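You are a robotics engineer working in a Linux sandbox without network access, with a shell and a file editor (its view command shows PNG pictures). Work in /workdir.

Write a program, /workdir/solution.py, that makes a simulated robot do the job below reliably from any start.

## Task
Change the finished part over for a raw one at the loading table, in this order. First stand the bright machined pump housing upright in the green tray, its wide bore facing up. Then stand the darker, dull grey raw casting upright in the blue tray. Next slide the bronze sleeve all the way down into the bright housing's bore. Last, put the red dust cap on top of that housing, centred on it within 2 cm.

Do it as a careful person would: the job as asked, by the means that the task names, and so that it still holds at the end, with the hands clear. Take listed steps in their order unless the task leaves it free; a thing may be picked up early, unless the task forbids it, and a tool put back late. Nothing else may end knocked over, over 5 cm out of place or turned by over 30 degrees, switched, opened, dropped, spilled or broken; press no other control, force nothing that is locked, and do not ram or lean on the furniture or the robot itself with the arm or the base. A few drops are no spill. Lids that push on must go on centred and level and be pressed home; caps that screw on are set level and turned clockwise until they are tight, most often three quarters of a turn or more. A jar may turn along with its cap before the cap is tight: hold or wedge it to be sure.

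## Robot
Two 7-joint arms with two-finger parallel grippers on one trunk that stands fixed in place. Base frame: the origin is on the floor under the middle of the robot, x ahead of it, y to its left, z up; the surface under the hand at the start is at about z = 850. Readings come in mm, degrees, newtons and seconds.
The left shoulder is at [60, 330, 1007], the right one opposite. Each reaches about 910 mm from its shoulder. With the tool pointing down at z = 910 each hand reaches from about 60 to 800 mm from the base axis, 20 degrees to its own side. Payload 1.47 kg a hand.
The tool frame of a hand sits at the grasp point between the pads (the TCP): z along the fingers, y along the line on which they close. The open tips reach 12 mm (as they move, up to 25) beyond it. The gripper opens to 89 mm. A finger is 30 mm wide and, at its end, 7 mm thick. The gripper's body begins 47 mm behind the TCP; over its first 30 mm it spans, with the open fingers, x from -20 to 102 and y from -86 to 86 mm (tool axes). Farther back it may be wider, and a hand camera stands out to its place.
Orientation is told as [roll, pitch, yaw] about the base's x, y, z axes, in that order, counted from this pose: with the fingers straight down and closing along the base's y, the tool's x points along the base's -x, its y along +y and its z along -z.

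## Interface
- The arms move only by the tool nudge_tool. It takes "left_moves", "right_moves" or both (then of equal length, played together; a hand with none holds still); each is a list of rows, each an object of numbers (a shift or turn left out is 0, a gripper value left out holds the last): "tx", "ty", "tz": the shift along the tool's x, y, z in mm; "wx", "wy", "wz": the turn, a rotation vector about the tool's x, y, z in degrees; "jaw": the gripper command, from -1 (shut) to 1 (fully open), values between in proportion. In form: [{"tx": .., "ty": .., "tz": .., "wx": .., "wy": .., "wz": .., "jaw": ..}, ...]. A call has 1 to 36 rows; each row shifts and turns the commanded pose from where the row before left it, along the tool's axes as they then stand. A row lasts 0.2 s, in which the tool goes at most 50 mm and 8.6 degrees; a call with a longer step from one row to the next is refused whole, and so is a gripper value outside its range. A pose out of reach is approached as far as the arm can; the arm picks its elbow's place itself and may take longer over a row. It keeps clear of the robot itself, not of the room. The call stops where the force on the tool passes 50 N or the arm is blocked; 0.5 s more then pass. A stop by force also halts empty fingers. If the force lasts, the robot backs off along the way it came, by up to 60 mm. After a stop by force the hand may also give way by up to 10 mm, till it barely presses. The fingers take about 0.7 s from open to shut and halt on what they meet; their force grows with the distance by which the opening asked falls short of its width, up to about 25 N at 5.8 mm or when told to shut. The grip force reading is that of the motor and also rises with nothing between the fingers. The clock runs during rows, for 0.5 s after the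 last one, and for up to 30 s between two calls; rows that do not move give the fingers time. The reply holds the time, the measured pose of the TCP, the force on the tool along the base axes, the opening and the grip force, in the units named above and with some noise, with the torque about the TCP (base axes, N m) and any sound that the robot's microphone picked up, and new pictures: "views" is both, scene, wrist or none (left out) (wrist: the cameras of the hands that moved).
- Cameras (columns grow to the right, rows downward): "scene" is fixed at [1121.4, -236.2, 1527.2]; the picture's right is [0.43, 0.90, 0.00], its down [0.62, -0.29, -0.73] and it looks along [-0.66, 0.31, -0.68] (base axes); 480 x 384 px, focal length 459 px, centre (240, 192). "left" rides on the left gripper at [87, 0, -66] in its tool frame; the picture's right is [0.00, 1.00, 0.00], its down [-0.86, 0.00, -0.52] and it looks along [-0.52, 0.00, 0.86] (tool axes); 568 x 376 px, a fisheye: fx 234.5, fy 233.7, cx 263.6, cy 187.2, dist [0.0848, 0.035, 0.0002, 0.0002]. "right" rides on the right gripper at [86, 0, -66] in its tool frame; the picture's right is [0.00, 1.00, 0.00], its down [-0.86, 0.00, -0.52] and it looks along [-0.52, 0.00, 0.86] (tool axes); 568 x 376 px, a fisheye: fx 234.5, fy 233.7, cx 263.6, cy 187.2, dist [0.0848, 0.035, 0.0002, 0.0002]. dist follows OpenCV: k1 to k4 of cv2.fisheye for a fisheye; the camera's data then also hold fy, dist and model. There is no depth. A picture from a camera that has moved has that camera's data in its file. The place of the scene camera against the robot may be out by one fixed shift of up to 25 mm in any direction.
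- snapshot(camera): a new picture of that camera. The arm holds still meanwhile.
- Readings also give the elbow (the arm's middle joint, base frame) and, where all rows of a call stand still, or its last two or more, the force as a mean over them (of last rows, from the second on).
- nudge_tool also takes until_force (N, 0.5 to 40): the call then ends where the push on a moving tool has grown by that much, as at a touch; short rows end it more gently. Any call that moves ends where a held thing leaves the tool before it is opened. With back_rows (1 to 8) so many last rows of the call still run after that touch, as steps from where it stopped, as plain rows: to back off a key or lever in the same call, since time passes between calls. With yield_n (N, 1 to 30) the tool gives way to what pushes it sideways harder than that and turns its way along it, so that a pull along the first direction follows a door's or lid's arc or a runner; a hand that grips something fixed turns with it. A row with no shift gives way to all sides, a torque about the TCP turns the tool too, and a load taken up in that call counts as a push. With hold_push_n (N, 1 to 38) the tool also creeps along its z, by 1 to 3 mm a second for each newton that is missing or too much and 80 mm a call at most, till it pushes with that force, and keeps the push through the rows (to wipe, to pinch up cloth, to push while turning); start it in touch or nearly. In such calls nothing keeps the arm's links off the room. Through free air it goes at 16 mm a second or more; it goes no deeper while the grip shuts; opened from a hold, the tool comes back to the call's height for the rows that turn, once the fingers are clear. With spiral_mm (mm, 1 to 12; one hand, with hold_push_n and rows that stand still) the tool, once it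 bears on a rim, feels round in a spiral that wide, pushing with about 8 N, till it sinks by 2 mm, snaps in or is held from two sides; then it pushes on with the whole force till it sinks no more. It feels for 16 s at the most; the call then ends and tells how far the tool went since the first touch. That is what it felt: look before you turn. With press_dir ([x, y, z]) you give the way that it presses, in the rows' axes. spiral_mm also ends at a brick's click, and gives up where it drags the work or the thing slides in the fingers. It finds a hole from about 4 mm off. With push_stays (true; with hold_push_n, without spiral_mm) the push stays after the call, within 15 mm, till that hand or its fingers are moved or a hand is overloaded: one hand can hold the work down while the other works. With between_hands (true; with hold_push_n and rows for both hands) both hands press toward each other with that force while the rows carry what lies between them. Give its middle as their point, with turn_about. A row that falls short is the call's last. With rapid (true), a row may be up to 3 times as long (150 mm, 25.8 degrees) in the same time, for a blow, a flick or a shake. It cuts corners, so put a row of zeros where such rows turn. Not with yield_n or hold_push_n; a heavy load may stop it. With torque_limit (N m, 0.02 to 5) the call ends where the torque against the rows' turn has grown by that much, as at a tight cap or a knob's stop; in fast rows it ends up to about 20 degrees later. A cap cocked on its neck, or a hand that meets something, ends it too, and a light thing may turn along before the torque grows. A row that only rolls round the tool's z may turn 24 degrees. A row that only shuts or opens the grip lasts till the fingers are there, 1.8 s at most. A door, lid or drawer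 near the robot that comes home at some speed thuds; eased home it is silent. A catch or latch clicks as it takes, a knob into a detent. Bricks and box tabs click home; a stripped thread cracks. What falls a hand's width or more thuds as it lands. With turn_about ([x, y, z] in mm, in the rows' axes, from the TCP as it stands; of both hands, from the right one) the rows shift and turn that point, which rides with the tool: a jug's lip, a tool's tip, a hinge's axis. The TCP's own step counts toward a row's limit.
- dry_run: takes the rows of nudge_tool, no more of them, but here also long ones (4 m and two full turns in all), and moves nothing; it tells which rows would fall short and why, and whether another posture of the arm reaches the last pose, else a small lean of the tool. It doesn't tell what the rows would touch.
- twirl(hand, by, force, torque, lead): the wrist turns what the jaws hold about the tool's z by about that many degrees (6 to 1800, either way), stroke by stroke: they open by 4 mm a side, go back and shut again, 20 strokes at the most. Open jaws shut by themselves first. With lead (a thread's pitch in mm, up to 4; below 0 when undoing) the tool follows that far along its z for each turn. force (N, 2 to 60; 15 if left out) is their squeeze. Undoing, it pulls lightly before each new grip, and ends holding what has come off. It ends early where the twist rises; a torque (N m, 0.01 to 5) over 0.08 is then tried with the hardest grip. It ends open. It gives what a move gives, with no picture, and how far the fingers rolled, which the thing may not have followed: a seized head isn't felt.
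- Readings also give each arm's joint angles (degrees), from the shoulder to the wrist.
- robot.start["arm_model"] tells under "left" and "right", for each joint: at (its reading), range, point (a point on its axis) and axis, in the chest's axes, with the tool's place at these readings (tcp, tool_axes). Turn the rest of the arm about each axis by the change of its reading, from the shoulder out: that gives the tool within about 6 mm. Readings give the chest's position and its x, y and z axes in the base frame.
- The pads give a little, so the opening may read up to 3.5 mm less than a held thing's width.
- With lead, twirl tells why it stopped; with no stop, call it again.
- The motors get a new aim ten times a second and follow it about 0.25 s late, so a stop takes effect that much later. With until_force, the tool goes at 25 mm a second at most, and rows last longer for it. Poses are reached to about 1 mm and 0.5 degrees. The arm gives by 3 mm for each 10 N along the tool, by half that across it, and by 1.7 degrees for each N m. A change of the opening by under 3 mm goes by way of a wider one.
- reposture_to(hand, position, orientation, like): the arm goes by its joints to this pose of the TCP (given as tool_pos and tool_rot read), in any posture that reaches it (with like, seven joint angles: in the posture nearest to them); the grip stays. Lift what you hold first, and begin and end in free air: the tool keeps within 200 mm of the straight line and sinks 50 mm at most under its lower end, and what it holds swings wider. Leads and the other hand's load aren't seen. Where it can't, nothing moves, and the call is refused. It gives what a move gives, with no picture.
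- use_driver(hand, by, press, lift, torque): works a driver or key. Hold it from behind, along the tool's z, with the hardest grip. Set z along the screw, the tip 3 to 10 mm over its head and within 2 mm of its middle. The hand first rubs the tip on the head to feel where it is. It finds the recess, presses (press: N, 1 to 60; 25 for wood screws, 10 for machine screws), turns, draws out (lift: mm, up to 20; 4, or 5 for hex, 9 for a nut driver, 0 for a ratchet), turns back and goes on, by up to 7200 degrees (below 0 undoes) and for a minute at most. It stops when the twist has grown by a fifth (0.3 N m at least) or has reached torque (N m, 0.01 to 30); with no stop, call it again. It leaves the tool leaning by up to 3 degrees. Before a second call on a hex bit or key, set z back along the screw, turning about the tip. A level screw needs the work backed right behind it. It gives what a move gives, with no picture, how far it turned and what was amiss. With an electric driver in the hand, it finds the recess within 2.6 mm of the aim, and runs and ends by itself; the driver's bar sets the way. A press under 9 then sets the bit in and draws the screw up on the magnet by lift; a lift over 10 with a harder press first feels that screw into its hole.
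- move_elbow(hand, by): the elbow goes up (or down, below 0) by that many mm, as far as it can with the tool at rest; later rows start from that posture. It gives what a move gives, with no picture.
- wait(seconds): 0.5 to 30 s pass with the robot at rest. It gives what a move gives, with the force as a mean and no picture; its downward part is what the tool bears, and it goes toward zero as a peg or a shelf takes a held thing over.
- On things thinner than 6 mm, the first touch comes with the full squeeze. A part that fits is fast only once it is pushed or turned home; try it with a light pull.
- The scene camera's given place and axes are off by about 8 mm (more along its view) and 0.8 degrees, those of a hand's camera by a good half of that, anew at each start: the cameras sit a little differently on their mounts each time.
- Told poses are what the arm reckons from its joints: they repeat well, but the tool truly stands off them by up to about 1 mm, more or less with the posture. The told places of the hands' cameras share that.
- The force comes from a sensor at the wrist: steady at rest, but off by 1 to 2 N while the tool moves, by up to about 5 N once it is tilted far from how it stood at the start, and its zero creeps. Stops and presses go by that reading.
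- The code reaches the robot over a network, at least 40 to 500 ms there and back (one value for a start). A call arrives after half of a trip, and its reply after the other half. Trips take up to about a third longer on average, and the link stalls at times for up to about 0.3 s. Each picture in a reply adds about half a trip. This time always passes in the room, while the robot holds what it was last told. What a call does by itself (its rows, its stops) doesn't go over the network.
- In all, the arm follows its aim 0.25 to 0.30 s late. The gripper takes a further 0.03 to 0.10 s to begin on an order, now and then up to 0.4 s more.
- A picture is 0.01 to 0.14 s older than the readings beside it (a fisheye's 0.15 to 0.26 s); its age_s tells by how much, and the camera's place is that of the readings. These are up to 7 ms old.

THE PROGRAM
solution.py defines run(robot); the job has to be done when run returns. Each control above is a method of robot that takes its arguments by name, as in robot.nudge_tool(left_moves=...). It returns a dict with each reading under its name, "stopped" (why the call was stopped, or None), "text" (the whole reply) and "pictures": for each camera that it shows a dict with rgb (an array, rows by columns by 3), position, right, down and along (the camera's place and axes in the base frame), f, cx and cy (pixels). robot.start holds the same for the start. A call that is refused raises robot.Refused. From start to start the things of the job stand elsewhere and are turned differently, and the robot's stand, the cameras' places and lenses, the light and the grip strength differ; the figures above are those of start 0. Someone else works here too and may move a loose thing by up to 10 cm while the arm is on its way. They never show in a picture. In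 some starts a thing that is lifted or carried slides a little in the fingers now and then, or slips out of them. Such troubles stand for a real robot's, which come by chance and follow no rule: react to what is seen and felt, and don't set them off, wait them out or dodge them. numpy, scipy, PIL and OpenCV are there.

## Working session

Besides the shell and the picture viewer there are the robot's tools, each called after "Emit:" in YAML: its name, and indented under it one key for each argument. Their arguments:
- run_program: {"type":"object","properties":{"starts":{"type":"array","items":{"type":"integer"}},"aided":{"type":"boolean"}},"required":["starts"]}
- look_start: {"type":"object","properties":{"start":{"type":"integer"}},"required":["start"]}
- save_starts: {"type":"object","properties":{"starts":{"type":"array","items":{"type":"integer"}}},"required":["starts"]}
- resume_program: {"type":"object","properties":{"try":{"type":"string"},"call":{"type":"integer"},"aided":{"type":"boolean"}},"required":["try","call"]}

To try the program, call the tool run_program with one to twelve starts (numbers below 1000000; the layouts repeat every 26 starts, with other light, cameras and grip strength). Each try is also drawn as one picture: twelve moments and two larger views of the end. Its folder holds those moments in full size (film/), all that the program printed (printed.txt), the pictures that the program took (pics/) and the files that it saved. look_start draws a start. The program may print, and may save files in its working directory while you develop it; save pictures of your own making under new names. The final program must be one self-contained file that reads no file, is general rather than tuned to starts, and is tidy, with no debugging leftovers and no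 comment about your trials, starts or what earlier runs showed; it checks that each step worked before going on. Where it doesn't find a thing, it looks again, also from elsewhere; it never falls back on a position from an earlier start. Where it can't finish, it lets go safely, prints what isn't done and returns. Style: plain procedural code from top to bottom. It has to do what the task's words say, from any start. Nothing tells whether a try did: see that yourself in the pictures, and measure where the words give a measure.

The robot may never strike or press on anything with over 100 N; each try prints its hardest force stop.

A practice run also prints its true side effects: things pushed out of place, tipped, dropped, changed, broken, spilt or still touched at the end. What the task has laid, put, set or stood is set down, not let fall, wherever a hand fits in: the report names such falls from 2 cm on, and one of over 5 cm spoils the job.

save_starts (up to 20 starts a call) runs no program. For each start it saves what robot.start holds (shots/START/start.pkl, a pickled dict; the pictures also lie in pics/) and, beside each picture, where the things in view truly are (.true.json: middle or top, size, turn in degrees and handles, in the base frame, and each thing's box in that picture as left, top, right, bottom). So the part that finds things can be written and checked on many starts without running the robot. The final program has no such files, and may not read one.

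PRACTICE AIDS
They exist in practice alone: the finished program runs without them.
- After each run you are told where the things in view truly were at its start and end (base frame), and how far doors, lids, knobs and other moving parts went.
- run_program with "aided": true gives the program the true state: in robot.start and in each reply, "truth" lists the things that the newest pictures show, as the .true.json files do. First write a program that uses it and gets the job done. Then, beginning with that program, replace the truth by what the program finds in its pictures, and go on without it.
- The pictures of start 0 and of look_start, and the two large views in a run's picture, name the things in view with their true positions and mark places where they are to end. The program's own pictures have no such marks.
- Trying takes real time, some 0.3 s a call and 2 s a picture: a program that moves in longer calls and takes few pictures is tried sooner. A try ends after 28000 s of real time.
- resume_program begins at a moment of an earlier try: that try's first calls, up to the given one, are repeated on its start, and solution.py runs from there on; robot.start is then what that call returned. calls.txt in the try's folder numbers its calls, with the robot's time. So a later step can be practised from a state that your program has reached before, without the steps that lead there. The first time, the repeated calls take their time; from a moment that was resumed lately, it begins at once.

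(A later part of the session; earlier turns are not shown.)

```bash
cd /workdir && cmp solution.py dev/final_v3.py && echo same && wc -l solution.py && python3 -m py_compile solution.py && echo compiles && grep -nE "open\(|pickle|truth|imwrite|\.save\(|np\.load|json" solution.py; grep -niE "trial|start [0-9]|earlier run|debug" solution.py; sed -n 1,40p solution.py
```

```text
same
1453 solution.py
compiles
"""Change the finished pump housing over for a raw casting, then fit its sleeve and dust cap.

Lengths are in mm, angles in degrees, forces in N, all in the base frame unless said otherwise.
A hand's attitude is (heading, lean, roll): the heading is where the tool's x axis (the camera's
side) points, the lean tips the fingers toward that side, and the roll is about that axis.
"""
import cv2
import numpy as np
from scipy.optimize import least_squares
from scipy.spatial.transform import Rotation

STEPS = ('the housing in the green tray', 'the casting in the blue tray', 'the sleeve in the bore',
         'the cap on the housing', 'the last check that the casting is still in its tray')

TABLE = 850.0
TRAY_FLOOR = TABLE + 4
TRAY_RIM = TABLE + 35
TRAY_HALF = np.array([142.5, 150.0])
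TRAY_WALL = 8.0

# rim: height of the round face that is looked for; circles: radii of its edges;
# spread: radius that holds the whole thing, bosses included; jaw: the opening to take it with;
# width: where it is gripped; gap: how high it is carried over things, which is least for the
# heavy parts, whose slides are felt at once.
THINGS = {
    'housing': dict(rim=88.0, height=88.0, circles=(37.1, 47.5), spread=65.0, jaw=50.0, width=14.0, gap=14.0),
    'casting': dict(rim=88.0, height=88.0, circles=(33.9, 47.4), spread=65.0, jaw=50.0, width=17.0, gap=14.0),
    'sleeve': dict(rim=54.0, height=54.0, circles=(32.7, 37.0), spread=37.0, jaw=89.0, width=74.0, gap=22.0),
    'cap': dict(rim=13.7, height=32.0, circles=(44.0,), spread=44.0, jaw=50.0, width=6.0, gap=22.0),
}
TWIN = {'housing': 'casting', 'casting': 'housing'}
LUGS = np.array([35.0, 120.0, 208.0, 240.0, 305.0])
# Bearings round a housing or casting at which no boss is in the outer finger's way, with a
# cost for the narrow gaps.
WALLS = ((51.0, 0.0), (321.0, 0.0), (132.0, 15.0), (232.0, 20.0))
WORK_MIDDLE = np.array([560.0, 0.0])
WORK_HALF = 520.0

LOOKOUTS = (((520, -130), 0), ((520, 130), 0), ((430, -300), 60), ((430, 300), -60),
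            ((700, -100), 0), ((700, 200), 0), ((380, -20), -90), ((380, 20), 90))
```

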